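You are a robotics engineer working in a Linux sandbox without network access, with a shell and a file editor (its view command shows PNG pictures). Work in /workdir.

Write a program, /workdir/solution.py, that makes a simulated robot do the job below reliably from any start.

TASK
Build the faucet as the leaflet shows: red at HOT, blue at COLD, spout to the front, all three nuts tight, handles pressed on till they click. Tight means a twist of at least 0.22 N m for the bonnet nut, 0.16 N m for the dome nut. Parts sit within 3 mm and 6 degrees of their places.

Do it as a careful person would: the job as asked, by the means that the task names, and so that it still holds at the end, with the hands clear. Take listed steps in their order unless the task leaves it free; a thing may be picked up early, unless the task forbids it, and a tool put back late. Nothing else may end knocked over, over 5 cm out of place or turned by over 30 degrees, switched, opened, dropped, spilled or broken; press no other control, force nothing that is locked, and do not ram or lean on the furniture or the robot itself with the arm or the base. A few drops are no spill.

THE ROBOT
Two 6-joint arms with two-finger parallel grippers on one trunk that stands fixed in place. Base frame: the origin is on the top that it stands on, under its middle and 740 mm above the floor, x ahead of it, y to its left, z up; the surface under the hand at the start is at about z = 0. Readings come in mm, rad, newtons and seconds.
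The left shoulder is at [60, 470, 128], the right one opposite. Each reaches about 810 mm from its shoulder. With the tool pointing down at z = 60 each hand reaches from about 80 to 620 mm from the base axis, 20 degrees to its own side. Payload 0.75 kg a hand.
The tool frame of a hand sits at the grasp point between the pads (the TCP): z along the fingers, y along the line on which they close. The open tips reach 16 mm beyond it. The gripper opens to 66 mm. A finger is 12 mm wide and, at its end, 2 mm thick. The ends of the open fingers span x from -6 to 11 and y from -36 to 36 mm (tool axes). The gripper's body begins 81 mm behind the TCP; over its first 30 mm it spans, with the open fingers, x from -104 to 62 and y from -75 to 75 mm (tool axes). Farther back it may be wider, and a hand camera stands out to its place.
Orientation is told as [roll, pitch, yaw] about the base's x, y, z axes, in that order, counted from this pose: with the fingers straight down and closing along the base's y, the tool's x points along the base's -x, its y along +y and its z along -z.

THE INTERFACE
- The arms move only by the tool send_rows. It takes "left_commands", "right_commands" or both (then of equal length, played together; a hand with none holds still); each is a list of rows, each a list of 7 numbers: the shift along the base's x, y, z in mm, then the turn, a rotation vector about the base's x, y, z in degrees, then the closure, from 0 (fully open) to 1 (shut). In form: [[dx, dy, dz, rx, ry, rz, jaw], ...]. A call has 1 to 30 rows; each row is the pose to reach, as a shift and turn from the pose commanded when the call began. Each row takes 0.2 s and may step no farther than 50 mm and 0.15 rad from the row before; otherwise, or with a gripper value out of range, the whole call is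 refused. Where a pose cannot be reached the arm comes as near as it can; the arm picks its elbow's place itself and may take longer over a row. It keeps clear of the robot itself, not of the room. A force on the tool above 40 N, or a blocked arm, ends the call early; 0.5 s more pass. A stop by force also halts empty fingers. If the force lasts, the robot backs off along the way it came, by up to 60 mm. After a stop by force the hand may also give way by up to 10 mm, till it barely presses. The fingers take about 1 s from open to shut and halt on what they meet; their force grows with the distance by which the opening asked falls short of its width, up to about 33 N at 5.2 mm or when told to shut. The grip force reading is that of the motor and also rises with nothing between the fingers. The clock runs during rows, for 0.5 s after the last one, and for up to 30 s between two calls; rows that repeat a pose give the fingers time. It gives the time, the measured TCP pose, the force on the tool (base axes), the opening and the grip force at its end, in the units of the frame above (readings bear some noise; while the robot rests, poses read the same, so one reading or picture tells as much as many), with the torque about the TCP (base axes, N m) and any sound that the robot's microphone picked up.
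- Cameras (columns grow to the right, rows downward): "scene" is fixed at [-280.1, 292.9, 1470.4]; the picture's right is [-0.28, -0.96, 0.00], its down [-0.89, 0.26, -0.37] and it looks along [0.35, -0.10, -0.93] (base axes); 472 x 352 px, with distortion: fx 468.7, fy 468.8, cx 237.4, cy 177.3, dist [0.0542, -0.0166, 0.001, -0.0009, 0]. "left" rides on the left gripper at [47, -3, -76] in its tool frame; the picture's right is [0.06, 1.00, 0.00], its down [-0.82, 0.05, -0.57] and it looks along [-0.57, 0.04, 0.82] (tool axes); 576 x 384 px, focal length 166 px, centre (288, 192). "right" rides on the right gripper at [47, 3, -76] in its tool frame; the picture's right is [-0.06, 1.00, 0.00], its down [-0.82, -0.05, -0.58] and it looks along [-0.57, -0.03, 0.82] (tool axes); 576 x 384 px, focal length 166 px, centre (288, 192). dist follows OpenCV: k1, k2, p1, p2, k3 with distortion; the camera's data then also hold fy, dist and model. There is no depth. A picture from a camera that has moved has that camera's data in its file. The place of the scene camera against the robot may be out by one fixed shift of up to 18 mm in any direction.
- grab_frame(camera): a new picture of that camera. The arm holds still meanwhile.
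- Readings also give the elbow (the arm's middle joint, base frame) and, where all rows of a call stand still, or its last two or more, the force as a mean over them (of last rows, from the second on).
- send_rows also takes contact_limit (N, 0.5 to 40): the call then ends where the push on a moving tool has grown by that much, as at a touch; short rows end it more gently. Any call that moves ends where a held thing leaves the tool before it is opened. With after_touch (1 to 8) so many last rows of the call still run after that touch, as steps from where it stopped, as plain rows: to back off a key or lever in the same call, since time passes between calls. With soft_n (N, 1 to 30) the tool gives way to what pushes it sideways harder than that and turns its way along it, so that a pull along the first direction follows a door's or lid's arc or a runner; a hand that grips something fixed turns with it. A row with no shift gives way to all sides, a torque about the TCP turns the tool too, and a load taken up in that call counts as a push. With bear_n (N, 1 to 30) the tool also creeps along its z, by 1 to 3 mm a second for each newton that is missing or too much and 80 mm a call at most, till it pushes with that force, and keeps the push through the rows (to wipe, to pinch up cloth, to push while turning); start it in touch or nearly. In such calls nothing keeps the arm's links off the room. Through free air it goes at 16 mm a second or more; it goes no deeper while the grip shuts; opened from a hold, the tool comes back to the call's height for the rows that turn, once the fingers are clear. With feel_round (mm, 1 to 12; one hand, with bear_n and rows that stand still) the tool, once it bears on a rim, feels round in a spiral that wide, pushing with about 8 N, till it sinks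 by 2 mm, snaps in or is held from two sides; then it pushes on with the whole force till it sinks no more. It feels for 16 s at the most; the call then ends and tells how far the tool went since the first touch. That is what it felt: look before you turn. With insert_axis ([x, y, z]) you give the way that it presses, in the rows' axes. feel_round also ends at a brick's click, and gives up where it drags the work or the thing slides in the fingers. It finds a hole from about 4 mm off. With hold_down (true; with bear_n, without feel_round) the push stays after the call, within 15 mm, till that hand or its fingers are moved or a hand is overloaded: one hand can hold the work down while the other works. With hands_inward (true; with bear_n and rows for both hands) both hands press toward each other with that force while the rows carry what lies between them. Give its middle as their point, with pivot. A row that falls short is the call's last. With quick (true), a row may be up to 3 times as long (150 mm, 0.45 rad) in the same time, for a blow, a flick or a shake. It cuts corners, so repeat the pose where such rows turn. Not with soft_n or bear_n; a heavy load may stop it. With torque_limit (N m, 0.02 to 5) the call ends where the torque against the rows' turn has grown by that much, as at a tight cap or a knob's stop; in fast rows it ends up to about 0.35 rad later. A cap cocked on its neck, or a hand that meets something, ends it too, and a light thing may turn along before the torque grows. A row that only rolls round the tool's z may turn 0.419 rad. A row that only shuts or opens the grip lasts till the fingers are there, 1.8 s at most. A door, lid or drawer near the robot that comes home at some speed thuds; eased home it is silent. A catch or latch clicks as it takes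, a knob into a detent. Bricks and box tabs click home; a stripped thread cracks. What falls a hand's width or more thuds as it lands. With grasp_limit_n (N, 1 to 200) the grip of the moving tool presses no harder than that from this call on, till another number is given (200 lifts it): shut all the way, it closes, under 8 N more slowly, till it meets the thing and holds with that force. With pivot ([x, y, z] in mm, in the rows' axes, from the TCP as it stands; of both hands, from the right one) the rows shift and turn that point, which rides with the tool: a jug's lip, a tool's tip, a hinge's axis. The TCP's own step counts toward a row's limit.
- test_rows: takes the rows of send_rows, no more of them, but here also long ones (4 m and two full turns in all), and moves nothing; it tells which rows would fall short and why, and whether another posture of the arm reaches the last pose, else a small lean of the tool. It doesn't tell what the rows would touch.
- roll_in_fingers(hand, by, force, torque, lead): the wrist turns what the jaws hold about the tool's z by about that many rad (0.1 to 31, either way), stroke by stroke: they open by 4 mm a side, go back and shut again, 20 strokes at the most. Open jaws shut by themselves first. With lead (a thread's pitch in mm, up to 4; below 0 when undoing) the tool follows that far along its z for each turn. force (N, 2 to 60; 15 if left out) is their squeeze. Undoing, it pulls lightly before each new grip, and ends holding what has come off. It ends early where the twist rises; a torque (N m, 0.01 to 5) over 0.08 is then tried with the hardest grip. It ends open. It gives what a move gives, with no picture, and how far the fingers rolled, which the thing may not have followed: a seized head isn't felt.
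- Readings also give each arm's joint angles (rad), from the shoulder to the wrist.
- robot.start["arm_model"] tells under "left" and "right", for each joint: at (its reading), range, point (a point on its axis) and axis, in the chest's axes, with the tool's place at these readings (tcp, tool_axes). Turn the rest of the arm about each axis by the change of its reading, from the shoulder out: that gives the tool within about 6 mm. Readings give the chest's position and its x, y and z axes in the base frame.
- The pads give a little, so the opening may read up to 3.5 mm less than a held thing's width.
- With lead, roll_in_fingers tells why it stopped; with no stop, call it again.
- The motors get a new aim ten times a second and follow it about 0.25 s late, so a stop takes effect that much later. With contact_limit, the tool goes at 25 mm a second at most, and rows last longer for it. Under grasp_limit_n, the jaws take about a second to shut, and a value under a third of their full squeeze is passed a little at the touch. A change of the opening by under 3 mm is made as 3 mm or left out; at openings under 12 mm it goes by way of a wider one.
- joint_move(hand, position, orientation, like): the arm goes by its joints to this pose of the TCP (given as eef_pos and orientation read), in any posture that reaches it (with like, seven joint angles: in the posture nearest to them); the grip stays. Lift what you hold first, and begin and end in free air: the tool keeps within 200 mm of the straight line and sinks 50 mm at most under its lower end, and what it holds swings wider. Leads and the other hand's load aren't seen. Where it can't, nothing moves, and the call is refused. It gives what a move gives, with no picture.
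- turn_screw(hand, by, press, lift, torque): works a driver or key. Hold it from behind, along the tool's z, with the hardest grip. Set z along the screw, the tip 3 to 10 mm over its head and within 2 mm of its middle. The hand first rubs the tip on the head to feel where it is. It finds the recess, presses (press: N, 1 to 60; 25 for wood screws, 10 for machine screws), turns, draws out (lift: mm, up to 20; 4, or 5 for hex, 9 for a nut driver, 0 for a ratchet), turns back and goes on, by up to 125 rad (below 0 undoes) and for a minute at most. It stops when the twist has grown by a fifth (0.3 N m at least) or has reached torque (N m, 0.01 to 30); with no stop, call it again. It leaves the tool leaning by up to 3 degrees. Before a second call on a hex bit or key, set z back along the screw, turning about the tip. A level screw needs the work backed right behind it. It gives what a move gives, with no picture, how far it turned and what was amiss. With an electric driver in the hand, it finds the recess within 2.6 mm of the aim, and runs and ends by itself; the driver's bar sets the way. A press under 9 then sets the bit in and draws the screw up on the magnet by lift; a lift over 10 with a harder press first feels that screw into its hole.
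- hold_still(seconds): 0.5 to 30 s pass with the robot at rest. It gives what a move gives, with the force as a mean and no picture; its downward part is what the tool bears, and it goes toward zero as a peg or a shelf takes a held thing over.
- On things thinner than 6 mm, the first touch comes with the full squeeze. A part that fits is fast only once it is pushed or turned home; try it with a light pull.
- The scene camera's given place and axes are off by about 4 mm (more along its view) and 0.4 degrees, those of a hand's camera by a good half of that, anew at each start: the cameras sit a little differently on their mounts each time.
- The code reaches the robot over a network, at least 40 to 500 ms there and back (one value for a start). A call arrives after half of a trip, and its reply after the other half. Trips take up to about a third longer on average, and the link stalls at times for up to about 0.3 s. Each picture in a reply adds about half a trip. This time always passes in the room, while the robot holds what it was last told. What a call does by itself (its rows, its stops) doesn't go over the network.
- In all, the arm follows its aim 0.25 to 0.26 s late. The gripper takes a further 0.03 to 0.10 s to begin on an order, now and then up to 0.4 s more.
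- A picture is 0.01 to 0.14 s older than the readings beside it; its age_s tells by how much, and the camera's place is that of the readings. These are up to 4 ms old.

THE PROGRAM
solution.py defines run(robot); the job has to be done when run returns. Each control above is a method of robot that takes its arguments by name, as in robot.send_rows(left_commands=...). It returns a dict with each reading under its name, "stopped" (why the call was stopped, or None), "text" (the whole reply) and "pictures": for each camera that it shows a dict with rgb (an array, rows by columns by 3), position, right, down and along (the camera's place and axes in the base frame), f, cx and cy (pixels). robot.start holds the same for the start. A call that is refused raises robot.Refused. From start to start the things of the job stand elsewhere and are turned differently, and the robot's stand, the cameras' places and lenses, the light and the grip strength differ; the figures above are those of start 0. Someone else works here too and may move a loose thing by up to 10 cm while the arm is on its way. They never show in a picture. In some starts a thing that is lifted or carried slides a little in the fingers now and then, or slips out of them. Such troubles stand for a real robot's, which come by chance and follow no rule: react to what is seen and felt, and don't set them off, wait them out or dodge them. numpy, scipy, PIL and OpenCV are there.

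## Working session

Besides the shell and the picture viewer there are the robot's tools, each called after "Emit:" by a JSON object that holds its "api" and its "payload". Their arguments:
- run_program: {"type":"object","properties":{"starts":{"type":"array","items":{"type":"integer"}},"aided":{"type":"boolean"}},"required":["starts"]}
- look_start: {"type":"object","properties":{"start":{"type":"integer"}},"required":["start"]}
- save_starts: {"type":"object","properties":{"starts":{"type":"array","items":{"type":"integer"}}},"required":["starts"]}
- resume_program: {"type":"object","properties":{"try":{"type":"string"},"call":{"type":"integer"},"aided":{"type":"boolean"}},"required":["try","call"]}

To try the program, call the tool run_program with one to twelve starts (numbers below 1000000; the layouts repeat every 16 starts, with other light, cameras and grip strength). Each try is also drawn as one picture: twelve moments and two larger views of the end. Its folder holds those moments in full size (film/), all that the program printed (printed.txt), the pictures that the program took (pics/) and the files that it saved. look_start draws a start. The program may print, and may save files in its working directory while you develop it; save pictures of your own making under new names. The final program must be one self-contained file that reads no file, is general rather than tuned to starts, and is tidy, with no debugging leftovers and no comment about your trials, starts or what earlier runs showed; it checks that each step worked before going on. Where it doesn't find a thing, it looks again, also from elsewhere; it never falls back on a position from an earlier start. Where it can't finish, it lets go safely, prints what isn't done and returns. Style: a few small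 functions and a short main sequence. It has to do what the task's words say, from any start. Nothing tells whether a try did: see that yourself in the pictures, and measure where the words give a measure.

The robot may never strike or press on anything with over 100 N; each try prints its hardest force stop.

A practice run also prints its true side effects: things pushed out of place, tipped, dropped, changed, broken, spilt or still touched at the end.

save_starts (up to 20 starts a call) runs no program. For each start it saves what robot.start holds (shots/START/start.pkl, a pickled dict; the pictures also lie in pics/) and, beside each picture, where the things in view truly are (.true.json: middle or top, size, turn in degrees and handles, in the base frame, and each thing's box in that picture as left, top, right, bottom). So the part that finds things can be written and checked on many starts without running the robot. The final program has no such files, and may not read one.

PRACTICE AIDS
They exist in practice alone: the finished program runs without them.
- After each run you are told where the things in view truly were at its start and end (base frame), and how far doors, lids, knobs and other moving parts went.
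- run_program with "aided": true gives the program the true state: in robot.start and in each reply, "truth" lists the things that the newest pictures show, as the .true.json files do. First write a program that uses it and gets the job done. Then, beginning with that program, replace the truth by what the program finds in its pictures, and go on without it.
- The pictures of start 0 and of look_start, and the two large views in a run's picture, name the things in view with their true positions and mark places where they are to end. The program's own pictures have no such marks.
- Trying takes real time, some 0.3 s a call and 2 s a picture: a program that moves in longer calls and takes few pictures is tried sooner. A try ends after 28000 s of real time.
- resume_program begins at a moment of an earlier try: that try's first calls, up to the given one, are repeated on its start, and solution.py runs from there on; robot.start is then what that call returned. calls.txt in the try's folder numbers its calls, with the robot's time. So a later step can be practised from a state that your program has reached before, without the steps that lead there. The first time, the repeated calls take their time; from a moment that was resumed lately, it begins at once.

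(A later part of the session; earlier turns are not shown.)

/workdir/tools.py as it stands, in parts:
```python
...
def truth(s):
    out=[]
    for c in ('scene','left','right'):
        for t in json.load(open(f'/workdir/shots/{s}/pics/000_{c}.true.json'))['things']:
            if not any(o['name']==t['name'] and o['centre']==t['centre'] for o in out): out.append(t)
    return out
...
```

```bash
cd /workdir && cat src/c0_view.py src/c1_shapes.py src/c2_models.py
```

```text
# ---------------------------------------------------------------- pictures

RED, BLUE, BRASS, GREY, WOOD, TABLE, OTHER = range(7)
# Corners of one finger: tool x, distance outward from its pad, tool z.
FINGER = np.array([(-4, -0.3, 16.3), (8.3, -0.3, 16.3), (8.3, 2, 16.3), (-29, 4, -45), (26, 4, -38), (26, 24, -38),
                   (28, 24, -48), (-20, 5, -68), (22, 45, -68), (-20, 45, -68)])


class View:
    """A hand camera's picture, with the camera's place corrected by its arm's calibration."""

    def __init__(self, arm, picture):
        self.arm, self.rgb, self.gap = arm, picture["rgb"], arm.gap
        self.focal = picture["f"]
        self.centre = np.array([picture["cx"], picture["cy"]]) - 0.5
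        self.reported, self.read_pose = camera_frame(picture), arm.read_pose()
        self.locate()

    def locate(self):
        self.joints = inverse(self.arm.side, self.reported @ np.linalg.inv(self.arm.mount))
        self.tool = forward(self.arm.side, self.joints + self.arm.errors[:6])
        self.camera = self.tool @ self.arm.true_mount()
        self.eye = self.camera[:3, 3]

    @cached_property
    def free(self):
        return self.clear_of_fingers(2)

    @cached_property
    def logs(self):
        return np.log(cv2.GaussianBlur(self.rgb.astype(np.float32), (0, 0), 0.6) + 20)

    def tints(self):
        return self.logs[..., ::2] - self.logs[..., 1:2]

    @cached_property
    def paints(self):
        """How much each pixel looks like each paint, judged against the table's colour."""
        a, b = np.moveaxis(cv2.GaussianBlur(self.tints(), (0, 0), 0.5) - self.arm.table_tint, 2, 0)
        red, blue, brass = ramp(np.minimum(a, a + b), 0.1, 0.22), ramp(b, 0.29, 0.39), ramp(-a - b, 0.14, 0.22)
        plain = (1 - red) * (1 - blue) * (1 - brass)
        grey = plain * ramp(b - a, 0.16, 0.26)
        wood = (plain - grey) * ramp(-a - b, 0.025, 0.055)
        return np.dstack([red, blue, brass, grey, wood, plain - grey - wood]).astype(np.float32)

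    @cached_property
    def slopes(self):
        return np.dstack([cv2.Scharr(self.logs, -1, *order, scale=1 / 32) for order in ((1, 0), (0, 1))])

    def project(self, points):
        local = (np.asarray(points) - self.eye) @ self.camera[:3, :3]
        return self.centre + self.focal * local[..., :2] / np.maximum(local[..., 2:], 1e-3)

    def local_rays(self, pixels):
        flat = (np.asarray(pixels, float) - self.centre) / self.focal
        return unit(np.concatenate([flat, np.ones_like(flat[..., :1])], axis=-1))

    def sample(self, image, points):
        return read_pixels(image, self.project(points))

    def clear_of_fingers(self, margin):
        mask = np.ones(self.rgb.shape[:2], np.uint8)
        for sign in (-1, 1):
            corners = self.project(apply(self.tool, (FINGER + [0, self.gap / 2, 0]) * [1, sign, 1]))
            cv2.fillConvexPoly(mask, cv2.convexHull(np.round(corners).astype(np.int32)), 0)
        mask[-25:] = 0
        return cv2.erode(mask, np.ones((2 * margin + 1,) * 2), borderValue=0)


def ramp(x, low, high):
    return np.clip((x - low) / (high - low), 0, 1)


def camera_frame(picture):
    axes = np.array([picture["right"], picture["down"], picture["along"]]).T
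    return frame(picture["position"], Rotation.from_matrix(axes).as_matrix())


def read_pixels(image, pixels):
    flat = np.clip(pixels, -9, 9999).astype(np.float32).reshape(-1, 2)
    padded = np.resize(flat, (len(flat) // 512 + 1, 512, 2))
    values = cv2.remap(image, padded, None, cv2.INTER_LINEAR).reshape(-1, *image.shape[2:])
    return values[:len(flat)].reshape(*pixels.shape[:-1], *image.shape[2:])


# ------------------------------------------------------------------ shapes

class Lathe:
    """A solid of revolution. The profile lists (radius, height, paint of the next face) anticlockwise."""

    def __init__(self, profile, pose=None):
        self.pose = np.eye(4) if pose is None else pose
        self.back = np.linalg.inv(self.pose)
        self.corners = np.array([p[:2] for p in profile], float)
        self.paints = np.array([p[2] for p in profile])
        self.sides = np.roll(self.corners, -1, axis=0) - self.corners
        self.normals = unit(self.sides[:, ::-1] * [1, -1])
        self.real = self.corners[:, 0] + self.corners[:, 0] + self.sides[:, 0] > 0
        self.low = self.corners[:, 1].min() - 8
        self.field = self.distance_field()

    def distance_field(self):
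        width, height = (4 * (self.corners.max(0) - [0, self.low] + 8)).astype(int)
        solid = np.zeros((height, width), np.uint8)
        cv2.fillPoly(solid, [np.round(4 * (self.corners - [0, self.low])).astype(np.int32)], 1)
        inside, outside = (cv2.distanceTransform(m, cv2.DIST_L2, cv2.DIST_MASK_PRECISE) for m in (solid, 1 - solid))
        return (outside - np.maximum(inside - 1, 0)) / 4

    def distance(self, points):
        p = apply(self.back, points)
        r, z = 4 * np.hypot(p[..., 0], p[..., 1]), 4 * (p[..., 2] - self.low)
        row, column = np.clip(z, 0, len(self.field) - 1), np.minimum(r, self.field.shape[1] - 1)
        return self.field[(row + 0.5).astype(int), (column + 0.5).astype(int)] + np.hypot(r - column, z - row) / 4

    def edges(self, eye, step):
        """Points and directions of the rims and outlines that show from the eye."""
        eye = apply(self.back, eye)
        points, directions = [], []
        for k, (r, z) in enumerate(self.corners):
            before, after = self.normals[k - 1], self.normals[k]
            if r > 0:
                out = circle(max(int(6.3 * r / step), 8))
                sight = np.column_stack([out @ eye - r, np.full(len(out), eye[2] - z)])
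                sharp = before @ after < 0.75 or self.paints[k - 1] != self.paints[k]
                keep = ((sight @ before > 0) != (sight @ after > 0)) | (sharp & (sight @ after > 0))
                points.append(r * out[keep] + z * UP)
                directions.append(np.cross(UP, out[keep]))
            cosine = (after[0] * r - after[1] * (eye[2] - z)) / max(after[0] * np.hypot(*eye[:2]), 1e-6)
            if self.real[k] and after[0] > 0.05 and abs(cosine) < 1:
                along = self.corners[k] + np.outer(midpoints(np.linalg.norm(self.sides[k]), step), self.sides[k])
                for sign in (-1, 1):
                    out = turn_z(heading(eye) + sign * np.arccos(cosine))[:, 0]
                    points.append(along @ [out, UP])
                    directions.append(np.tile(unit(self.sides[k] @ [out, UP]), (len(along), 1)))
        return apply(self.pose, np.concatenate(points)), np.concatenate(directions) @ self.pose[:3, :3].T

    def skin(self, step):
        """Points spread over the surface, with their normals and paints."""
        rows = []
        for corner, side, normal, paint in zip(*(a[self.real] for a in (self.corners, self.sides, self.normals, self.paints))):
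            for r, z in corner + np.outer(midpoints(np.linalg.norm(side), step), side):
                out = circle(max(int(6.3 * r / step), 3))
                rows.append(np.column_stack([r * out + z * UP, normal[0] * out + normal[1] * UP, np.full(len(out), paint)]))
        rows = np.concatenate(rows)
        return apply(self.pose, rows[:, :3]), rows[:, 3:6] @ self.pose[:3, :3].T, rows[:, 6].astype(int)


class Slab:
    """An upright block, with its ends rounded by the given radius."""

    def __init__(self, centre, size, paint=OTHER, radius=0.0):
        self.centre, self.half, self.paint, self.radius = np.array(centre, float), np.array(size) / 2, paint, radius

    def distance(self, points):
        d = np.abs(points - self.centre) - self.half + [self.radius, self.radius, 0]
        flat = np.linalg.norm(np.maximum(d[..., :2], 0), axis=-1) + np.minimum(d[..., :2].max(-1), 0) - self.radius
        return np.hypot(np.maximum(flat, 0), np.maximum(d[..., 2], 0)) + np.minimum(np.maximum(flat, d[..., 2]), 0)

    def outline(self, step):
        points, normals = [], []
        for k in range(4):
            axes = turn_z(k * np.pi / 2)
            a, b = np.abs(self.half @ axes)[:2] - self.radius
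            for t in midpoints(2 * b, step) if b else []:
                points.append(axes @ [a + self.radius, b * (2 * t - 1), 0])
                normals.append(axes[:, 0])
            for t in midpoints(1.57 * self.radius, step) if self.radius else []:
                normals.append(axes @ turn_z(t * np.pi / 2)[:, 0])
                points.append(axes @ [a, b, 0] + self.radius * normals[-1])
        return np.array(points) + self.centre, np.array(normals)

    def edges(self, eye, step):
        points, normals = self.outline(3 * step)
        lift = self.half[2] * UP
        return np.concatenate([points + lift, points - lift]), np.tile(np.cross(UP, normals), (2, 1))

    def skin(self, step):
        x, y = np.meshgrid(*((2 * midpoints(2 * h, 3 * step) - 1) * h for h in self.half[:2]))
        top = self.centre + np.column_stack([x.ravel(), y.ravel(), np.full(x.size, self.half[2])])
        top = top[self.distance(top) < 0.1]
        return top, np.tile(UP, (len(top), 1)), np.full(len(top), self.paint)


class Shape:
    """Solids joined into one rigid thing."""

    def __init__(self, *solids):
        self.solids = solids
        points, normals, paints = (np.concatenate(a) for a in zip(*(solid.skin(2.5) for solid in solids)))
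        outer = self.distance(points + 0.6 * normals) > 0.2
        self.points, self.normals, self.paints = points[outer], normals[outer], paints[outer]
        self.middle = (points.min(0) + points.max(0)) / 2
        self.size = np.linalg.norm(points - self.middle, axis=1).max()

    def distance(self, points):
        return np.min([solid.distance(points) for solid in self.solids], axis=0)

    def edges(self, eye, step):
        return (np.concatenate(a) for a in zip(*(solid.edges(eye, step) for solid in self.solids)))


def circle(count):
    angles = (np.arange(count) + 0.5) * 2 * np.pi / count
    return np.column_stack([np.cos(angles), np.sin(angles), np.zeros(count)])


def midpoints(length, step):
    count = max(round(length / step), 1)
    return (np.arange(count) + 0.5) / count


def rod(start, end, radius, paint):
    start, end = np.array(start, float), np.array(end, float)
    length = np.linalg.norm(end - start)
    profile = [(0, 0, paint), (radius, 0, paint), (radius, length, paint), (0, length, paint)]
    return Lathe(profile, frame(start, swivel(UP, end - start)))


def swivel(a, b):
    """The shortest turn from one direction to another."""
    return Rotation.align_vectors([b], [a])[0].as_matrix()


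# ------------------------------------------------- the things of the job

SEAT_SPACING = 101.6


def cartridge_shape(paint):
    return Shape(Lathe([(0, 0, paint), (7.5, 0, paint), (8.5, 1, paint), (8.5, 17, BRASS), (11, 17, BRASS), (11, 19, BRASS),
                        (8, 19, paint), (8, 32, paint), (7, 33, paint), (3.8, 33, BRASS), (3.8, 48, BRASS), (3, 49, BRASS),
                        (0, 49, BRASS)]))


def handle_shape(paint):
    hub = Lathe([(4, 0, paint), (11, 0, paint), (11, 25, paint), (10.3, 26, paint), (9.3, 26, GREY), (0, 26, OTHER),
                 (0, 14, OTHER), (4, 14, OTHER)])
    spoke = [(0, 9, paint), (3.6, 9, paint), (3.6, 21, paint), (5, 24, paint), (5, 26.5, paint), (3.5, 29, paint), (0, 30, paint)]
    return Shape(hub, *(Lathe(spoke, frame(20 * UP, turn_z(k * np.pi / 2) @ turn_y(np.pi / 2))) for k in range(4)))


def base_shape():
    seat = [(0, 55, BRASS), (12, 55, BRASS), (12, 64, BRASS), (13.3, 65, BRASS), (13.3, 73.5, BRASS), (12, 75, BRASS),
            (9.5, 75, BRASS), (9.3, 60, BRASS), (0, 60, BRASS)]
    post = [(0, 55, GREY), (21.5, 55, GREY), (21.5, 66, GREY), (12, 66, BRASS), (12, 113, BRASS), (10.5, 115, BRASS),
            (8, 115, BRASS), (8, 124.5, BRASS), (6.5, 126, BRASS), (0, 126, BRASS)]
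    return Shape(Slab((0, 0, 20), (300, 110, 40), WOOD), Slab((0, 0, 50), (262, 58, 20), GREY, 29), Lathe(post),
                 *(Lathe(seat, frame((x, 0, 0))) for x in (-SEAT_SPACING, SEAT_SPACING)),
                 *(rod((x, -42, 39), (x, -42, 40.3), 6.8, paint) for x, paint in ((-124.7, RED), (124.7, BLUE))))


def spout_shape():
    hub = Lathe([(12.3, 0, OTHER), (19.5, 0, OTHER), (19.5, 42, OTHER), (18.7, 43, GREY), (12.3, 43, OTHER)])
    bends = [(15, 0, 20), (50, 0, 24), (176, 0, 75), (186, 0, 73), (190, 0, 64), (190, 0, 46)]
    return Shape(hub, *(rod(a, b, 9, GREY) for a, b in zip(bends, bends[1:])), rod((190, 0, 38), (190, 0, 48), 11, OTHER))


SHAPES = {
    "base": base_shape(),
    "hot cartridge": cartridge_shape(RED),
    "cold cartridge": cartridge_shape(BLUE),
    "bonnet nut": Shape(Lathe([(13.5, 0, BRASS), (16.6, 0, BRASS), (16.6, 15, BRASS), (16, 16, BRASS), (8.5, 16, OTHER),
                               (8.5, 13, OTHER), (13.5, 13, OTHER)])),
    "bell cover": Shape(Lathe([(23, 0, OTHER), (25.5, 0, OTHER), (25.5, 2.5, OTHER), (23, 8, OTHER), (21, 20, OTHER),
                               (18.5, 28, GREY), (8.5, 28, OTHER), (8.5, 23, OTHER), (18, 23, OTHER)])),
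    "bearing ring": Shape(Lathe([(12.4, 0, GREY), (19.5, 0, GREY), (19.5, 4, GREY), (12.4, 4, GREY)])),
    "spout": spout_shape(),
    "dome nut": Shape(Lathe([(8, 0, OTHER), (18.7, 0, OTHER), (18.7, 14, GREY), (17, 18, GREY), (11, 21, GREY),
                             (0, 22, OTHER), (0, 13, OTHER), (8, 13, OTHER)])),
    "hot handle": handle_shape(RED),
    "cold handle": handle_shape(BLUE),
}
```

```bash
cd /workdir && cat src/c3_calib.py src/c4_fit.py src/d_tour.py
```

```text
# ------------------------------------------------------------- calibration

def plane_grid(origin, across, up, width, height):
    columns, rows = np.meshgrid(np.arange(width), np.arange(height))
    return np.array(origin) + columns[..., None] * np.array(across) + rows[..., None] * np.array(up)


def plane_features(view, grid):
    """Features of the picture as laid flat on a plane: their cells, turns, descriptors and rays."""
    grey = cv2.cvtColor(view.rgb, cv2.COLOR_RGB2GRAY)
    grey = cv2.convertScaleAbs(grey, alpha=230 / np.percentile(grey, 99))
    mask = cv2.erode(view.sample(view.clear_of_fingers(10), grid), np.ones((9, 9)))
    keys, descriptors = cv2.SIFT_create(900, contrastThreshold=0.02).detectAndCompute(view.sample(grey, grid), mask)
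    if len(keys) < 10:
        return None
    cells = np.array([key.pt for key in keys]) - 0.25
    points = grid[0, 0] + cells @ [grid[0, 1] - grid[0, 0], grid[1, 0] - grid[0, 0]]
    return cells, np.radians([key.angle for key in keys]), descriptors, view.local_rays(view.project(points))


def match_features(a, b):
    """Pairs of rays to the same spots of a plane, from two pictures."""
    near = (np.linalg.norm(a[0][:, None] - b[0], axis=2) < 90) & (np.abs(wrap(a[1][:, None] - b[1])) < 0.5)
    best = cv2.BFMatcher().knnMatch(a[2], b[2], 2, mask=near.astype(np.uint8))
    pairs = np.array([(m[0].queryIdx, m[0].trainIdx) for m in best if len(m) == 2 and m[0].distance < 0.72 * m[1].distance])
    if len(pairs) < 12:
        return None
    inliers = cv2.findHomography(a[0][pairs[:, 0]], b[0][pairs[:, 1]], cv2.RANSAC, 2.5)[1]
    if inliers is None or inliers.sum() < 12:
        return None
    pairs = pairs[inliers.ravel() > 0]
    return a[3][pairs[:, 0]], b[3][pairs[:, 1]]


def shared_rays(views):
    """All matches among the views: the two views' numbers and the two rays of each."""
    leaflet = plane_grid([500, 480, -30], [0, -1.2, 0], [0.41, 0, 1.13], 500, 280)
    table = plane_grid([0, 680, 15], [0, -1.5, 0], [1.5, 0, 0], 800, 420)
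    found = []
    for grid in (leaflet, table):
        features = [plane_features(view, grid) for view in views]
        for i, j in itertools.combinations(range(len(views)), 2):
            rays = features[i] and features[j] and match_features(features[i], features[j])
            if rays:
                found.append((np.tile([i, j], (len(rays[0]), 1)), *rays))
    if not found:
        raise Trouble("the pictures have nothing in common")
    return [np.concatenate(column) for column in zip(*found)]


def calibrate(arms, views):
    """Finds the joints' zero errors and the cameras' mounts that make matched rays meet."""
    pairs, first, second = shared_rays(views)
    spread = np.tile([0.04] * 6 + [2.5] * 3 + [0.005] * 3, len(arms))

    def misses(x):
        for arm, errors in zip(arms, (x * spread).reshape(len(arms), -1)):
            arm.errors = errors
        for view in views:
            view.locate()
        cameras = np.array([view.camera for view in views])[pairs]
        a = np.einsum("nij,nj->ni", cameras[:, 0, :3, :3], first)
        b = np.einsum("nij,nj->ni", cameras[:, 1, :3, :3], second)
        base = unit(cameras[:, 1, :3, 3] - cameras[:, 0, :3, 3])
        normal = np.cross(base, a)
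        return (normal * b).sum(1) / np.sqrt((normal ** 2).sum(1) + (np.cross(base, b) ** 2).sum(1))

    x = np.concatenate([arm.errors for arm in arms]) / spread
    for noise in (0.05, 0.015, 0.005, 0.002):
        x = least_squares(lambda v: np.r_[misses(v) / noise, 0.5 * v], x, loss="cauchy", max_nfev=12).x
    good = np.abs(misses(x)) < 0.004
    return np.bincount(pairs[good].ravel(), minlength=len(views))


# ----------------------------------------------------------- model fitting

SIGHT_STEPS = np.geomspace(1.2, 130, 24)


@dataclass
class Thing:
    name: str
    pose: np.ndarray
    shape: Shape = None
    score: float = 0.0

    def __post_init__(self):
        self.shape = self.shape or SHAPES[self.name]

    @property
    def at(self):
        return self.pose[:3, 3]

    @property
    def axis(self):
        return self.pose[:3, 2]

    @property
    def middle(self):
        return apply(self.pose, self.shape.middle)

    def moved(self, pose):
        return Thing(self.name, pose, self.shape)

    def distance(self, points):
        return self.shape.distance((points - self.at) @ self.pose[:3, :3])


def in_sight(view, points, things):
    """Which points the view shows, unhidden by the fingers or the things."""
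    seen = view.sample(view.free, points) > 0
    for thing in things:
        rays = unit(view.eye - points)
        along = np.maximum(((thing.middle - points) * rays).sum(1), 0)
        near = seen & (np.linalg.norm(points + along[:, None] * rays - thing.middle, axis=1) < thing.shape.size)
        if near.any():
            depth = thing.distance(points[near, None] + rays[near, None] * SIGHT_STEPS[:, None])
            seen[near] = (depth.min(1) > -0.25) & (thing.distance(points[near]) > -0.4)
    return seen


def visible_edges(thing, view, others):
    step = np.clip(np.linalg.norm(thing.middle - view.eye) / 70, 1.2, 4)
    points, directions = thing.shape.edges(apply(np.linalg.inv(thing.pose), view.eye), step)
    seen = in_sight(view, apply(thing.pose, points), [thing, *others])
    return points[seen], directions[seen]


def edge_pixels(view, pose, points, directions):
    """Where edges lie in the picture, and their normals there."""
    pixels = view.project(apply(pose, points))
    return pixels, unit(view.project(apply(pose, points + 0.1 * directions)) - pixels)[:, ::-1] * [1, -1]


def edge_strength(view, pixels, normals, offsets):
    """How clearly the picture has an edge with these normals, 0 to 1, at offsets along them."""
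    slopes = read_pixels(view.slopes, pixels[:, None] + offsets[:, None] * normals[:, None])
    n = normals[:, None, None].astype(np.float32)
    across = ((slopes[..., :3] * n[..., 0] + slopes[..., 3:] * n[..., 1]) ** 2).sum(-1)
    strength = np.sqrt(np.maximum(across - 2 * ((slopes ** 2).sum(-1) - across), 0))
    return strength / (strength + 0.04)


def nearest_edges(view, pixels, normals, reach):
    """For each model point, the offset to the picture's best edge nearby, and that edge's strength."""
    offsets = np.arange(-2 * reach - 1, 2 * reach + 1.01, 0.5)
    strength = edge_strength(view, pixels, normals, offsets)
    before, here, after = strength[:, :-2], strength[:, 1:-1], strength[:, 2:]
    merit = here * ((here > before) & (here >= after)) * np.exp(-0.25 * (offsets[1:-1] / reach) ** 2)
    best = np.arange(len(pixels)), merit.argmax(1)
    refine = 0.25 * (after - before)[best] / np.maximum((2 * here - before - after)[best], 1e-4)
    return offsets[1:-1][best[1]] + np.clip(refine, -0.3, 0.3), merit[best]


def fit(thing, views, spread, others=(), axes=np.eye(3), reaches=(3, 2, 1.2, 0.8)):
    """Moves a thing until its edges lie on those of the pictures.

    The spread tells how far it may shift along, and turn about, each of the axes."""
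    basis = np.kron(np.eye(2), axes) * spread
    start, centre, x = thing, thing.middle, np.zeros(6)
    for reach in reaches:
        edges = [visible_edges(thing, view, others) for view in views]
        for _ in range(2):
            rows, misses, weights = [np.zeros((0, 6))], [[]], [[]]
            for view, (points, directions) in zip(views, edges):
                if len(points) > 5:
                    pixels, normals = edge_pixels(view, thing.pose, points, directions)
                    miss, weight = nearest_edges(view, pixels, normals, reach)
                    world = apply(thing.pose, points)
                    pull = np.column_stack([((view.project(world + 0.1 * e) - pixels) * normals).sum(1) * 10 for e in np.eye(3)])
                    rows.append(np.hstack([pull, np.cross(world - thing.middle, pull)]) @ basis)
                    misses.append(miss)
                    weights.append(weight ** 2)
            rows, misses, weights = map(np.concatenate, (rows, misses, weights))
            step = np.zeros(6)
            for _ in range(5):
                weighted = rows.T * weights / (1 + ((misses - rows @ step) / (0.5 * reach)) ** 2)
                step = np.linalg.solve(weighted @ rows + np.eye(6), weighted @ misses - x)
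            x += step
            twist = basis @ x
            thing = start.moved(frame(centre + twist[:3], turn(twist[3:])) @ frame(-centre) @ start.pose)
    return thing


TOURS = {
    "left": [((330, 490, 250), 0, 12, 0), ((480, 460, 240), 0, 0, 10), ((440, 400, 240), -10, -12, -15),
             ((430, 330, 250), 12, 0, -110), ((480, 200, 250), 8, -10, 10), ((370, 70, 240), -10, 0, 55),
             ((200, 140, 230), 10, 0, -120), ((200, 260, 230), 0, 5, 0), ((350, 250, 220), -12, 0, -25),
             ((330, 450, 250), -8, 0, 70)],
    "right": [((540, -190, 230), 0, -15, 5), ((450, -60, 240), 10, -18, 50), ((290, -30, 230), -8, -8, 10),
              ((190, -130, 220), 0, 0, 45), ((190, -170, 230), 0, 0, 170), ((330, -130, 230), 12, 0, 140),
              ((480, -150, 230), -12, -12, 80), ((380, -190, 220), 10, 0, 15)],
}
PARKED = {"left": hand_pose((330, 440, 270), 0, 0, 0), "right": hand_pose((350, -430, 270), 0, 0, 0)}


def park(arm):
    arm.swing(inverse(arm.side, PARKED[arm.side]))


def tour(arm):
    views = []
    for stop in TOURS[arm.side]:
        arm.swing(inverse(arm.side, hand_pose(*stop)), rest=2)
        views.append(arm.look())
    park(arm)
    arm.mount = mean_frame([np.linalg.inv(view.read_pose) @ view.reported for view in views])
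    arm.table_tint = table_tint(views)
    return views


def table_tint(views):
    grid = plane_grid([120, 300, 0], [0, -10, 0], [10, 0, 0], 50, 38).reshape(-1, 3)
    tints = np.concatenate([view.sample(view.tints(), grid[view.sample(view.free, grid) > 0]) for view in views])
    tint = np.median(tints, axis=0)
    for _ in range(4):
        tint = np.median(tints[np.linalg.norm(tints - tint, axis=1) < 0.06], axis=0)
    return tint
```

```bash
cd /workdir && cat rec.py exp.py e1.py tools.py off.py pr.sh py; ls runs v | head -120
```

```text
import pickle as _pk, time as _time
class Recorder:
    def __init__(s, robot):
        s.robot=robot; s.start=robot.start; s.Refused=robot.Refused; s.log=[]; s.notes=[]; s.truth={}
    def __getattr__(s, name):
        def call(**kw):
            r=getattr(s.robot,name)(**kw); s.log.append((name,kw,r)); return r
        return call
    def note(s,*a): s.notes.append((len(s.log),)+a)
    def dump(s): _pk.dump(dict(start=s.start,log=s.log,notes=s.notes),open('log.pkl','wb'))
def true_things(robot,name):
    for _,_,r in reversed([(0,0,robot.start)]+robot.log):
        t=[t for t in r.get('truth',[]) if t['name']==name]
        if t: return t
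    return []
np.set_printoptions(precision=1,suppress=True,linewidth=200)
def tp(t):
    n={'faucet base':'base','swivel spout':'spout'}.get(t['name'],t['name'])
    if n not in SHAPES: return None
    c=t['centre']; z=t['foot_top_z'][0]; a=turn_z(np.radians(t['yaw']))
    if n=='spout':
        a=turn_z(np.radians(t['yaw']-90)); return Thing(n,frame(np.array([c[0],c[1],z])-a@[91,0,0],a))
    return Thing(n,frame([c[0],c[1],z],a))
def look(a,tag):
    v=a.look(); a.robot.note('view',a.side,tag); v.truth=a.robot.log[-1][2].get('truth',[]); return v
def tr(v,name,P):
    t=[t for t in v.truth if t['name']==name]
    if not t: return None
    return min(t,key=lambda t:np.linalg.norm(np.array(t['centre'])-P))
def st(a,tag):
    r=a.reply; p=a.pose; c=a.goal
    print(f"  {tag}: t={r['t']:.0f} at",p[:3,3],'miss',p[:3,3]-c[:3,3],np.degrees(turn_vector(p[:3,:3]@c[:3,:3].T)),'F',np.array(a.reading('contact_force')),'Tz %.2f'%a.reading('ft_torque')[2],'gap',a.gap,'grip',a.reading('gripper_force'),r['stopped'] or '',{k:r[k] for k in r if 'sound' in k})
def go(a,pose,z=200):
    p=a.goal
    if p[2,3]<z: a.slide(shifted(p,[0,0,z-p[2,3]]),rest=0)
    a.swing(inverse(a.side,shifted(pose,[0,0,max(z-pose[2,3],0)])),rest=0); a.slide(pose)
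def pick(a,th,tipz,yaw,opening=66,top=60,dx=0,pitch=0):
    for k in range(3):
        go(a,hand_pose(apply(th.pose,[dx,0,top+16]),0,pitch,yaw),120 if k else 200); a.set_gap(opening)
        v=look(a,'pre '+th.name); t=tr(v,{'spout':'swivel spout'}.get(th.name,th.name),th.middle); n=tp(t)
        moved=np.linalg.norm(n.at-th.at)>8
        th=fit(n,[v],[4,4,1,0,0,0.1]); print(th.name,'fit',th.at,'true',n.at)
        if not moved: break
    g=hand_pose(apply(th.pose,[dx,0,tipz+16]),0,pitch,yaw)
    a.slide(shifted(g,[0,0,10])); a.settle(); a.slide(g,step=4)
    a.set_gap(0); st(a,'shut'); assert a.gap>5
    hold=np.linalg.inv(a.pose)@th.pose
    a.slide(shifted(g,[0,0,70]))
    return th.moved(hold)
def inhand(a,held,v):
    f=fit(held.moved(v.tool@held.pose),[v],[3,1.5,2,0.03,0.08,0.02],axes=v.tool[:3,:3])
    h=f.moved(np.linalg.inv(v.tool)@f.pose); print('  in hand',h.at,np.degrees(h.axis[:2]),'was',held.at); return h
def align(a,held,base,local,yaw,above):
    """local = foot's place on the base"""
    for h in (above+30,above+8):
        P=apply(base.pose,local)+[0,0,h]
        g=hand_pose([0,0,0],0,0,yaw); g[:3,:3]=swivel(g[:3,:3]@held.axis,UP)@g[:3,:3]; g[:3,3]=P-g[:3,:3]@held.at
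        if h>above+20: go(a,g,190)
        else: a.slide(g)
        a.settle(); v=look(a,'over '+held.name); held=inhand(a,held,v)
        base=fit(base,[v],[3,3,2,0,0,0.02],[held.moved(v.tool@held.pose)]); pass
    P=apply(base.pose,local)
    g=hand_pose([0,0,0],0,0,yaw); g[:3,:3]=swivel(g[:3,:3]@held.axis,UP)@g[:3,:3]; g[:3,3]=P-g[:3,:3]@held.at
    a.slide(shifted(g,[0,0,above+3])); a.settle(0.7); st(a,'aligned')
    return held,base,g
def run(robot):
    robot=Recorder(robot)
    try: main(robot)
    finally: robot.dump()
def setup(robot):
    L,R=Arm(robot,'left'),Arm(robot,'right')
    park(R); views=tour(L)+tour(R)
    calibrate([L,R],views)
    for a in (L,R): robot.note('errors',a.side,a.errors.copy(),a.mount.copy())
    T=[tp(t) for t in robot.grab_frame(camera='scene')['truth']]; T=[t for t in T if t]
    G=lambda n:[t for t in T if t.name==n]
    return L,R,G,fit(G('base')[0],views,[5,5,3,0,0,0.1])
def show(a,name,P,tag):
    v=look(a,tag); print('  TRUE',tag,{k:x for k,x in (tr(v,name,P) or {}).items() if k not in('box','size')}); return v
def snd(r):
    return [l for l in r['text'].split('\n') if not l.startswith(('left','right','chest','t:'))]
def st(a,tag):
    r=a.reply; p=a.pose; c=a.goal
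    print(f"  {tag}: at",p[:3,3],'miss',p[:3,3]-c[:3,3],np.degrees(turn_vector(p[:3,:3]@c[:3,:3].T)),'F',np.array(a.reading('contact_force')),'Tz %.2f'%a.reading('ft_torque')[2],'gap',a.gap,*snd(r))
def tshow(a,name,P,tag):
    v=look(a,tag); t=tr(v,name,P) or {}; b=tr(v,'faucet base',P) or {}
    print('  TRUE',tag,name,t.get('centre'),t.get('yaw'),t.get('tilt'),t.get('foot_top_z'),'base',b.get('centre'),b.get('yaw')); return v
def transfer(R,th,spot,tipz):
    held=pick(R,th,tipz,30)
    g=hand_pose([spot[0],spot[1],held.at[2]],0,0,30); go(R,g,150); R.set_gap(66); R.slide(shifted(g,[0,0,100]))
    return th.moved(frame([spot[0],spot[1],0]))
def roll(a,q6,**o):
    q=a.planned.copy(); n=int(abs(q6-q[5])/0.13)+1
    return a.follow([np.r_[q[:5],x] for x in np.linspace(q[5],q6,n+1)[1:]],**o)
def screw(L,name,g,gap,strokes,target):
    for k in range(strokes):
        while L.planned[5]<2.8:
            roll(L,min(L.planned[5]+(0.9 if k<2 else 0.25),2.81))
            tz=L.reading('ft_torque')[2]; lag=L.planned[5]-L.joints[5]
            if k>=2 and (abs(tz)>0.08 or snd(L.reply)): st(L,f'q6 {L.planned[5]:.2f} lag {lag:.3f}'); tshow(L,name,g[:3,3],'turn')
            if abs(tz)>target or snd(L.reply): break
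        st(L,f'stroke {k}'); tshow(L,name,g[:3,3],'stroke')
        if abs(tz)>target or snd(L.reply): break
        L.set_gap(gap+10); roll(L,-2.8); p=L.goal; L.slide(shifted(p,[0,0,-1.0])); L.set_gap(0)
    L.set_gap(gap+14); p=L.goal; L.slide(shifted(p,[0,0,70]))

def screw(L,name,P,gap,tipz,target,yaw0=None):
    total=0
    for k in range(7):
        q=inverse('left',hand_pose(P+[0,0,tipz+16-total*1.5/6.28],0,0,0)); q[5]=-2.85
        L.set_gap(gap+12); roll(L,q[5]); L.follow([q]); L.settle(); L.set_gap(0); st(L,'grip')
        stop=roll(L,2.85,firm=False,torque_limit=0.15); total+=L.joints[5]+2.85
        st(L,f'stroke {k} total {total:.1f}'); tshow(L,name,P,'stroke')
        if stop:
            for i in range(8):
                if L.planned[5]>2.9 or abs(L.reading('ft_torque')[2])>target: break
                roll(L,L.planned[5]+0.025,firm=False,rest=2); st(L,f'lag {L.planned[5]-L.joints[5]:.3f} q {L.joints[5]:.3f}')
            if abs(L.reading('ft_torque')[2])>target: break
    tshow(L,name,P,'end'); roll(L,L.joints[5],firm=False); L.set_gap(gap+14); L.slide(shifted(L.goal,[0,0,70]))
def down(L,g,zs,name):
    for z in zs:
        L.slide(shifted(g,[0,0,z]),step=3,rest=2); st(L,f'z{z}')
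def leave(L,g,name,gap=66):
    L.slide(frame([*g[:2,3],L.pose[2,3]],g[:3,:3]),firm=False); L.set_gap(gap); L.slide(shifted(L.goal,[0,0,60])); return tshow(L,name,g[:3,3],'left')
def main(robot):
    L,R,G,base=setup(robot); park(L)
    dome=G('dome nut')[0]; h=G('hot handle')[0]
    held=pick(R,dome.moved(shifted(dome.pose,[0,0,0])),0,39,pitch=-20,top=40); g=frame([200,-100,1])@frame(-(R.goal@held.pose)[:3,3])@R.goal; go(R,g,150); R.set_gap(66); R.slide(shifted(g,[0,0,100])); dome=dome.moved(frame([200,-100,0]))
    yaw=(np.degrees(heading(h.pose[:3,0]))+45)%90
    held=pick(R,h,6,yaw); g=hand_pose([150,60,held.at[2]+1],0,0,90); go(R,g,150); R.set_gap(50); R.slide(shifted(g,[0,0,100])); park(R)
    held=pick(L,G('bearing ring')[0],-3,0)
    held,base,g=align(L,held,base,[0,0,66],0,60); down(L,g,(3,),''); leave(L,g,'bearing ring')
    sp=G('spout')[0]; yaw=np.degrees(heading(sp.pose[:3,0])); yaw=(yaw+360)%360-180
    held=pick(L,sp,18,yaw,opening=45,top=75,dx=72)
    L.slide(shifted(L.goal,[0,0,60]))
    held,base,g=align(L,held,base,[0,0,70],-1,56); down(L,g,(30,10),''); v=leave(L,g,'swivel spout',45)
    g=hand_pose(apply(base.pose,[0,0,70+43+16.5]),0,0,0); L.slide(shifted(L.goal,[0,0,60])); go(L,shifted(g,[0,0,25]),220); L.set_gap(28); L.settle(); down(L,g,(5,-5),'')
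    L.slide(shifted(g,[0,0,60])); tshow(L,'swivel spout',g[:3,3],'pressed')
    name='hot cartridge'; x=-101.6
    held=pick(L,G(name)[0],21,0,50)
    held,base,g=align(L,held,base,[x,0,60],0,15); down(L,g,(-2,),name); leave(L,g,name,45)
    held=pick(L,dome,4,-60); held,base,g=align(L,held,base,[0,0,113],0,13); down(L,g,(8,5,2),''); tshow(L,'dome nut',g[:3,3],'on')
    screw(L,'dome nut',apply(base.pose,[0,0,118]),38,4,0.3); v=tshow(L,'swivel spout',g[:3,3],'after dome')
    held=pick(L,h.moved(frame([150,60,0])),6,0); held,base,g=align(L,held,base,[x,0,93],0,16)
    for z in (12,8,4,0,-4,-8,-12):
        down(L,g,(z,),''); tshow(L,'hot handle',g[:3,3],'on')
    leave(L,g,'hot handle')
import pickle, json, glob, numpy as np, cv2
def load(s): return pickle.load(open(f'/workdir/shots/{s}/start.pkl','rb'))
def truth(s):
    out=[]
    for c in ('scene','left','right'):
        for t in json.load(open(f'/workdir/shots/{s}/pics/000_{c}.true.json'))['things']:
            if not any(o['name']==t['name'] and o['centre']==t['centre'] for o in out): out.append(t)
    return out
def save(name,rgb): cv2.imwrite(f'/workdir/v/{name}.png',np.ascontiguousarray(rgb[...,::-1]))
def sheet(ims,cols,scale=1):
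    ims=[cv2.resize(i,None,fx=scale,fy=scale,interpolation=cv2.INTER_CUBIC) if scale!=1 else i for i in ims]
    h=max(i.shape[0] for i in ims); w=max(i.shape[1] for i in ims)
    rows=(len(ims)+cols-1)//cols
    o=np.zeros((rows*h,cols*w,3),np.uint8)
    for k,i in enumerate(ims):
        o[k//cols*h:k//cols*h+i.shape[0],k%cols*w:k%cols*w+i.shape[1]]=i
    return o
def proj(c,P):
    d=np.asarray(P,float)-c['position']
    x=d@c['right'];y=d@c['down'];z=d@c['along']
    x=x/z;y=y/z
    if 'dist' in c:
        k1,k2,p1,p2,k3=c['dist'];r=x*x+y*y;s=1+k1*r+k2*r*r+k3*r**3
        x,y=x*s+2*p1*x*y+p2*(r+2*x*x),y*s+p1*(r+2*y*y)+2*p2*x*y
    return np.stack([c['cx']+c['f']*x,c['cy']+c.get('fy',c['f'])*y],-1)
def topview(c,z=0,x0=-150,x1=800,y0=-400,y1=800,res=2):
    X,Y=np.meshgrid(np.arange(x1,x0,-res),np.arange(y1,y0,-res),indexing='ij')
    uv=proj(c,np.stack([X,Y,X*0+z],-1)).astype(np.float32)
    return cv2.remap(c['rgb'],uv[...,0],uv[...,1],cv2.INTER_CUBIC)
"""offline helpers: rebuild Views from a run's log"""
from lib import *
from tools import *
np.set_printoptions(precision=1,suppress=True,linewidth=200)
class FakeRobot:
    def __init__(s,start): s.start=start
def replay(run):
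    D=pickle.load(open(f'/workdir/runs/{run}/log.pkl','rb'))
    rb=FakeRobot(D['start']); arms={s:Arm(rb,s) for s in('left','right')}
    for n in D['notes']:
        if n[1]=='errors':
            arms[n[2]].errors=n[3]
            if len(n)>4: arms[n[2]].mount=n[4]
    tags={n[0]-1:n[3] for n in D['notes'] if n[1]=='view'}
    views=[]
    for i,(name,kw,r) in enumerate(D['log']):
        if name=='grab_frame':
            if kw['camera']=='scene': continue
            a=arms[kw['camera']]; v=View(a,r['pictures'][a.side]); v.tag=tags.get(i,''); v.call=i+1; v.truth=r.get('truth'); views.append(v)
        elif name!='test_rows':
            for a in arms.values(): a.reply=r
    for a in arms.values():
        vs=[v for v in views if v.arm is a][:len(TOURS[a.side])]
        if vs: a.table_tint=table_tint(vs)
    return D,arms,views
def crop(v,P,half,size=400,img=None):
    """undistorted virtual-camera crop centred on point P, upright; half = half width in mm"""
    P=np.array(P,float); z=unit(P-v.eye); x=unit(np.cross(z,UP)) if abs(z[2])<0.97 else unit(np.cross(z,-v.camera[:3,1])); y=np.cross(z,x)
    g=np.linspace(-half,half,size); G=P+g[None,:,None]*x+g[:,None,None]*y
    px=v.project(G).astype(np.float32)
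    im=cv2.remap(v.rgb if img is None else img,px[...,0],px[...,1],cv2.INTER_CUBIC)
    def to(Q):
        d=np.asarray(Q,float)-v.eye; d=d*((P-v.eye)@z/(d@z))[...,None]+v.eye-P
        return (np.stack([d@x,d@y],-1)+half)/(2*half)*(size-1)
    return im,to
def overlay(v,shape,pose,P,half,size=450,col=(0,255,0)):
    im,to=crop(v,P,half,size); im=im.copy()
    eye=apply(np.linalg.inv(pose),v.eye); p,d=shape.edges(eye,1.5)
    st=np.geomspace(1.2,120,22); vis=(shape.distance(p[:,None]+unit(eye-p)[:,None]*st[:,None]).min(1)>-0.25)&(shape.distance(p)>-.4)
    for x,y in to(apply(pose,p[vis])): cv2.circle(im,(int(round(x)),int(round(y))),0,col,-1); cv2.circle(im,(int(round(x))+1,int(round(y))),0,col,-1)
    return im
TOURLOG={int(p.split('start')[1])%16:p.split('/')[-1] for p in glob.glob('/workdir/runs/00[89]_start*')}
def true_pose(t):
    n={'faucet base':'base','swivel spout':'spout'}.get(t['name'],t['name'])
    if n not in SHAPES: return None
    c=t['centre']; z=t['foot_top_z'][0]; a=turn_z(np.radians(t['yaw']))
    if n=='spout':
        a=turn_z(np.radians(t['yaw']-90)); return Thing(n,frame(np.array([c[0],c[1],z])-a@[91,0,0],a))
    return Thing(n,frame([c[0],c[1],z],a))
COLS=np.array([(255,0,0),(0,0,255),(255,210,0),(170,170,170),(0,170,0),(70,30,0)],np.float32)
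def paintim(p): return np.clip(p@COLS,0,255).astype(np.uint8)
#!/bin/bash
d=$(ls -d /workdir/runs/* | tail -1); cut -c1-${2:-190} ${1:-$d}/printed.txt
#!/bin/bash
cd /workdir; OMP_NUM_THREADS=1 OPENBLAS_NUM_THREADS=1 PYTHONPATH=/workdir:$PYTHONPATH exec python "$@"
runs:
002_start1
003_start3
004_start6
005_start10
006_start5
006_start9
007_start5
008_start0
008_start1
008_start2
008_start3
008_start4
008_start6
008_start7
008_start8
009_start10
009_start11
009_start12
009_start13
009_start14
009_start15
009_start21
009_start9
010_start5
011_start5
012_start5
013_start5
014_start5
015_start5
016_start5

v:
a.png
m5.png
m9.png
scenes.png
```

View /workdir/start0/pics/000_scene.png

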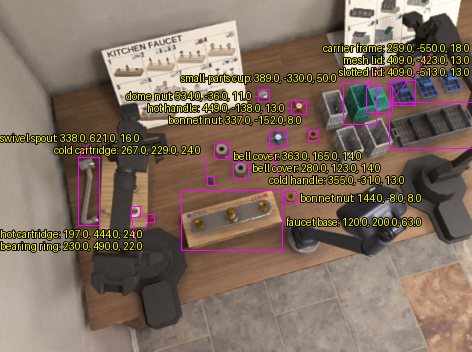

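```bash
cd /workdir && cat > /tmp/l.py <<'E'
from tools import *
ab={'faucet base':'BASE','swivel spout':'spout','hot cartridge':'hc','cold cartridge':'cc','bonnet nut':'nut','bell cover':'bell','bearing ring':'ring','dome nut':'dome','hot handle':'hh','cold handle':'ch'}
for s in range(16):
    T=truth(s); o=[]
    for n in ab:
        for t in T:
            if t['name']==n:
                c=t['centre']; o.append(f"{ab[n]}({c[0]:.0f},{c[1]:.0f}"+(f",z{t['foot_top_z'][0]:.0f}" if abs(t['foot_top_z'][0])>1 else '')+(f",y{t['yaw']:.0f}" if n in('faucet base','swivel spout') else '')+(f",T{t['tilt']:.0f}" if t.get('tilt',0)>3 else '')+')')
    print(s,' '.join(o))
print(truth(0)[0]); print([t for t in truth(4) if 'cartridge' in t['name']]); print([t for t in truth(0) if 'spout' in t['name']])
E
./py /tmp/l.py
```

```text
0 BASE(120,200,y90) spout(338,621,z-9,y-175,T90) hc(197,444) cc(267,229) nut(144,-8) nut(337,-152) bell(280,123) bell(363,165) ring(230,490,z20) dome(534,-36) hh(449,-138) ch(355,-31)
1 BASE(352,167,y-91) spout(373,505,z12,y-105) hc(255,241) cc(444,239) nut(148,-31) nut(221,-146) bell(242,2) bell(140,77) ring(257,459,z20) dome(478,-29) hh(483,-163) ch(328,-91)
2 BASE(113,257,y5) spout(339,366,z-38,y8,T17) hc(204,410,z12) cc(481,107) nut(338,-38) nut(136,-145) bell(270,87) bell(171,122) ring(253,403,z20) dome(543,-69) hh(451,-159) ch(428,-22)
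3 BASE(367,163,y-92) spout(315,478,z12,y-87) hc(129,269) cc(491,315) nut(166,-25) nut(250,-73) bell(112,180) bell(233,123) ring(220,398,z20) dome(482,-73) hh(423,-172) ch(340,-73)
4 BASE(330,147,y-96) spout(350,470,z12,y-75) hc(170,150) cc(338,313,z-12,T104) nut(319,-42) nut(196,-77) bell(457,190) bell(190,13) ring(273,372,z20) dome(488,-141) hh(294,-157) ch(455,-56)
5 BASE(356,152,y-91) spout(346,495,z12,y-80) hc(184,266) cc(244,155) nut(159,-28) nut(257,-77) bell(173,156) bell(244,30) ring(261,405,z20) dome(539,-80) hh(444,-181) ch(338,-92)
6 BASE(396,167,y75) spout(364,502,z12,y-99) hc(461,406,z12) cc(176,330) nut(233,47) nut(199,-175) bell(210,148) bell(113,46) ring(255,443,z20) dome(522,-94) hh(469,-187) ch(311,-94)
7 BASE(340,119,y96) spout(327,439,z12,y-91) hc(343,510) cc(420,353,z12) nut(151,-8) nut(160,-86) bell(463,8) bell(220,45) ring(226,366,z20) dome(514,-186) hh(349,-213) ch(433,-144)
8 BASE(373,169,y-91) spout(345,504,z12,y-96) hc(472,110) cc(476,222) nut(295,-39) nut(171,-144) bell(219,49) bell(635,-152) ring(239,439,z20) dome(471,-94) hh(330,-170) ch(381,-69)
9 BASE(396,156,y-90) spout(344,464,z12,y-88) hc(170,259) cc(306,300,z-9,T104) nut(285,39) nut(224,-112) bell(248,126) bell(138,87) ring(247,386,z20) dome(588,-73) hh(418,-160) ch(335,-90)
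10 BASE(219,152,y175) spout(360,504,z12,y-86) hc(419,295) cc(499,59) nut(194,-73) nut(128,-70) bell(283,-84) bell(582,-118) ring(266,423,z20) dome(465,-107) hh(300,-187) ch(385,-64)
11 BASE(382,212,y-91) spout(352,510,z12,y-98) hc(470,190) cc(216,297) nut(138,42) nut(185,-90) bell(254,55) bell(145,239) ring(243,449,z20) dome(477,-101) hh(351,-130) ch(393,-21)
12 BASE(355,169,y-91) spout(341,470,z12,y-97) hc(263,300) cc(205,190) nut(174,-103) nut(295,-152) bell(479,3) bell(184,61) ring(234,408,z20) dome(525,-111) hh(375,-192) ch(318,-56)
13 BASE(367,176,y-91) spout(349,476,z12,y-93) hc(266,157) cc(185,165) nut(191,-5) nut(85,-102) bell(121,3) bell(479,-5) ring(246,406,z20) dome(473,-148) hh(376,-173) ch(338,-70)
14 BASE(274,179,y97) spout(330,486,z12,y-86) hc(403,135) cc(491,420,z-4,T70) nut(233,-94) nut(220,-206) bell(503,-188) bell(406,53) ring(236,405,z20) dome(501,-77) hh(360,-178) ch(362,-61)
15 BASE(222,56,y-179) spout(326,580,z-9,y-161,T90) hc(348,210) cc(210,485,z12) nut(237,-48) nut(243,-196) bell(431,147) bell(79,-88) ring(254,390,z20) dome(550,-135) hh(458,-185) ch(370,-66)
{'name': 'faucet base', 'centre': [120.0, 200.0, 63.0], 'size': [300.0, 110.0, 126.0], 'yaw': 90.0, 'tilt': 0, 'foot_top_z': [0.0, 126.0], 'box': [181, 190, 282, 250]}
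[{'name': 'hot cartridge', 'centre': [170.0, 150.0, 24.0], 'size': [22.0, 22.0, 48.0], 'yaw': -38.0, 'tilt': 0, 'foot_top_z': [0.0, 49.0], 'box': [193, 196, 201, 205]}, {'name': 'cold cartridge', 'centre': [338.0, 313.0, 9.0], 'size': [22.0, 22.0, 48.0], 'yaw': -109.0, 'tilt': 104, 'foot_top_z': [-12.0, 30.0], 'box': [163, 139, 173, 147]}]
[{'name': 'swivel spout', 'centre': [338.0, 621.0, 16.0], 'size': [39.0, 221.0, 91.0], 'yaw': -175.0, 'tilt': 90, 'foot_top_z': [-9.0, 40.0], 'box': [78, 157, 99, 225]}]
```

```bash
cd /workdir && cat fr.py; cat /tmp/map*.py 2>/dev/null | head -80; ls /tmp/*.py
```

```text
from off import *
def series(run,side='left'):
    D=pickle.load(open(f'/workdir/runs/{run}/log.pkl','rb'))
    a=Arm(FakeRobot(D['start']),side); cmd=frame(a.read_pose()[:3,3],DOWN); out=[]
    for i,(n,kw,r) in enumerate(D['log']):
        if n=='send_rows' and f'{side}_commands' in kw:
            us=[inverse(side,frame(cmd[:3,3]+row[:3],turn(np.radians(row[3:6]))@cmd[:3,:3])) for row in kw[f'{side}_commands']]
            a.reply=r; cmd=forward(side,us[-1])
            j=np.array(r[f'{side}_joint angles'])
            out.append(dict(i=i,us=np.array(us),q=inverse(side,a.read_pose()),j=j,F=np.array(r[f'{side}_contact_force']),T=np.array(r[f'{side}_ft_torque']),cam=None,gap=a.gap))
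            if r['stopped']: cmd=a.read_pose()
        elif n=='grab_frame' and kw['camera']==side and out: out[-1]['cam']=View(a,r['pictures'][side]).joints
    return out
if __name__=='__main__':
    S=series('011_start5')
    print(S[5]['q'],S[5]['j'])
    C=[s for s in S if s['cam'] is not None]
    J=lambda s:s['j'][[0,1,3,4,5,6]]*[-1,1,1,-1,1,-1]
    d1=np.array([s['q']-s['cam'] for s in C])*1e3; d2=np.array([J(s)-s['cam'] for s in C])*1e3
    print(d1.mean(0),d1.std(0)); print(d2.mean(0),d2.std(0)); print((d1-d2).std(0))
    for k in range(40,75):
        s,p=S[k],S[k-1]; print(s['i'],len(s['us']),'du',(s['us'][-1]-p['us'][-1])*1e3,'dq',(J(s)-J(p))*1e3,'q-u',(J(s)-d2.mean(0)/1e3-s['us'][-1])*1e3)
/tmp/a.py
/tmp/l.py
```

```bash
cd /workdir && cat /tmp/a.py; cat runs/016_start5/../008_start0/*.txt | head -30 | cut -c1-200; ls runs/008_start0
```

```text
from off import *
ims=[]
for s in (0,2,6,13):
    D,arms,views=replay(TOURLOG[s])
    G=plane_grid([700,750,0],[0,-2.2,0],[-2.2,0,0],520,340)
    for z in (0,22):
        P=np.array([v.sample(v.paints,G+[0,0,z]) for v in views]); W=np.array([(v.sample(v.free,G+[0,0,z])>0)*(200/np.linalg.norm(G-v.eye,axis=-1))**3 for v in views])
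        M=(P*W[...,None]).sum(0)/(W.sum(0)[...,None]+1e-6)
        ims.append(paintim(M))
    tb=np.max(P0:=np.array([cv2.GaussianBlur(v.sample(v.paints[...,5]*v.free,G),(0,0),1.5)*(np.linalg.norm(G-v.eye,axis=-1)<550) for v in views]),0)
    ims.append(np.dstack([(tb*255).astype(np.uint8)]*3))
save('a',sheet(ims,3))
1 1.4 s send_rows
2 3.1 s send_rows
3 3.2 s grab_frame
4 5.2 s send_rows
5 5.2 s grab_frame
6 7.4 s send_rows
7 7.5 s grab_frame
8 11.9 s send_rows
9 11.9 s grab_frame
10 17.3 s send_rows
11 17.4 s grab_frame
12 20.2 s send_rows
13 20.2 s grab_frame
14 26.4 s send_rows
15 28.0 s send_rows
16 28.0 s grab_frame
17 33.4 s send_rows
18 33.5 s grab_frame
19 35.7 s send_rows
20 35.8 s grab_frame
21 40.1 s send_rows
22 40.2 s grab_frame
23 43.6 s send_rows
24 46.8 s send_rows
25 46.8 s grab_frame
26 49.6 s send_rows
27 49.7 s grab_frame
28 52.5 s send_rows
29 52.5 s grab_frame
30 54.9 s send_rows
calls.txt
film
film.png
log.pkl
pics
printed.txt
solution.py
```

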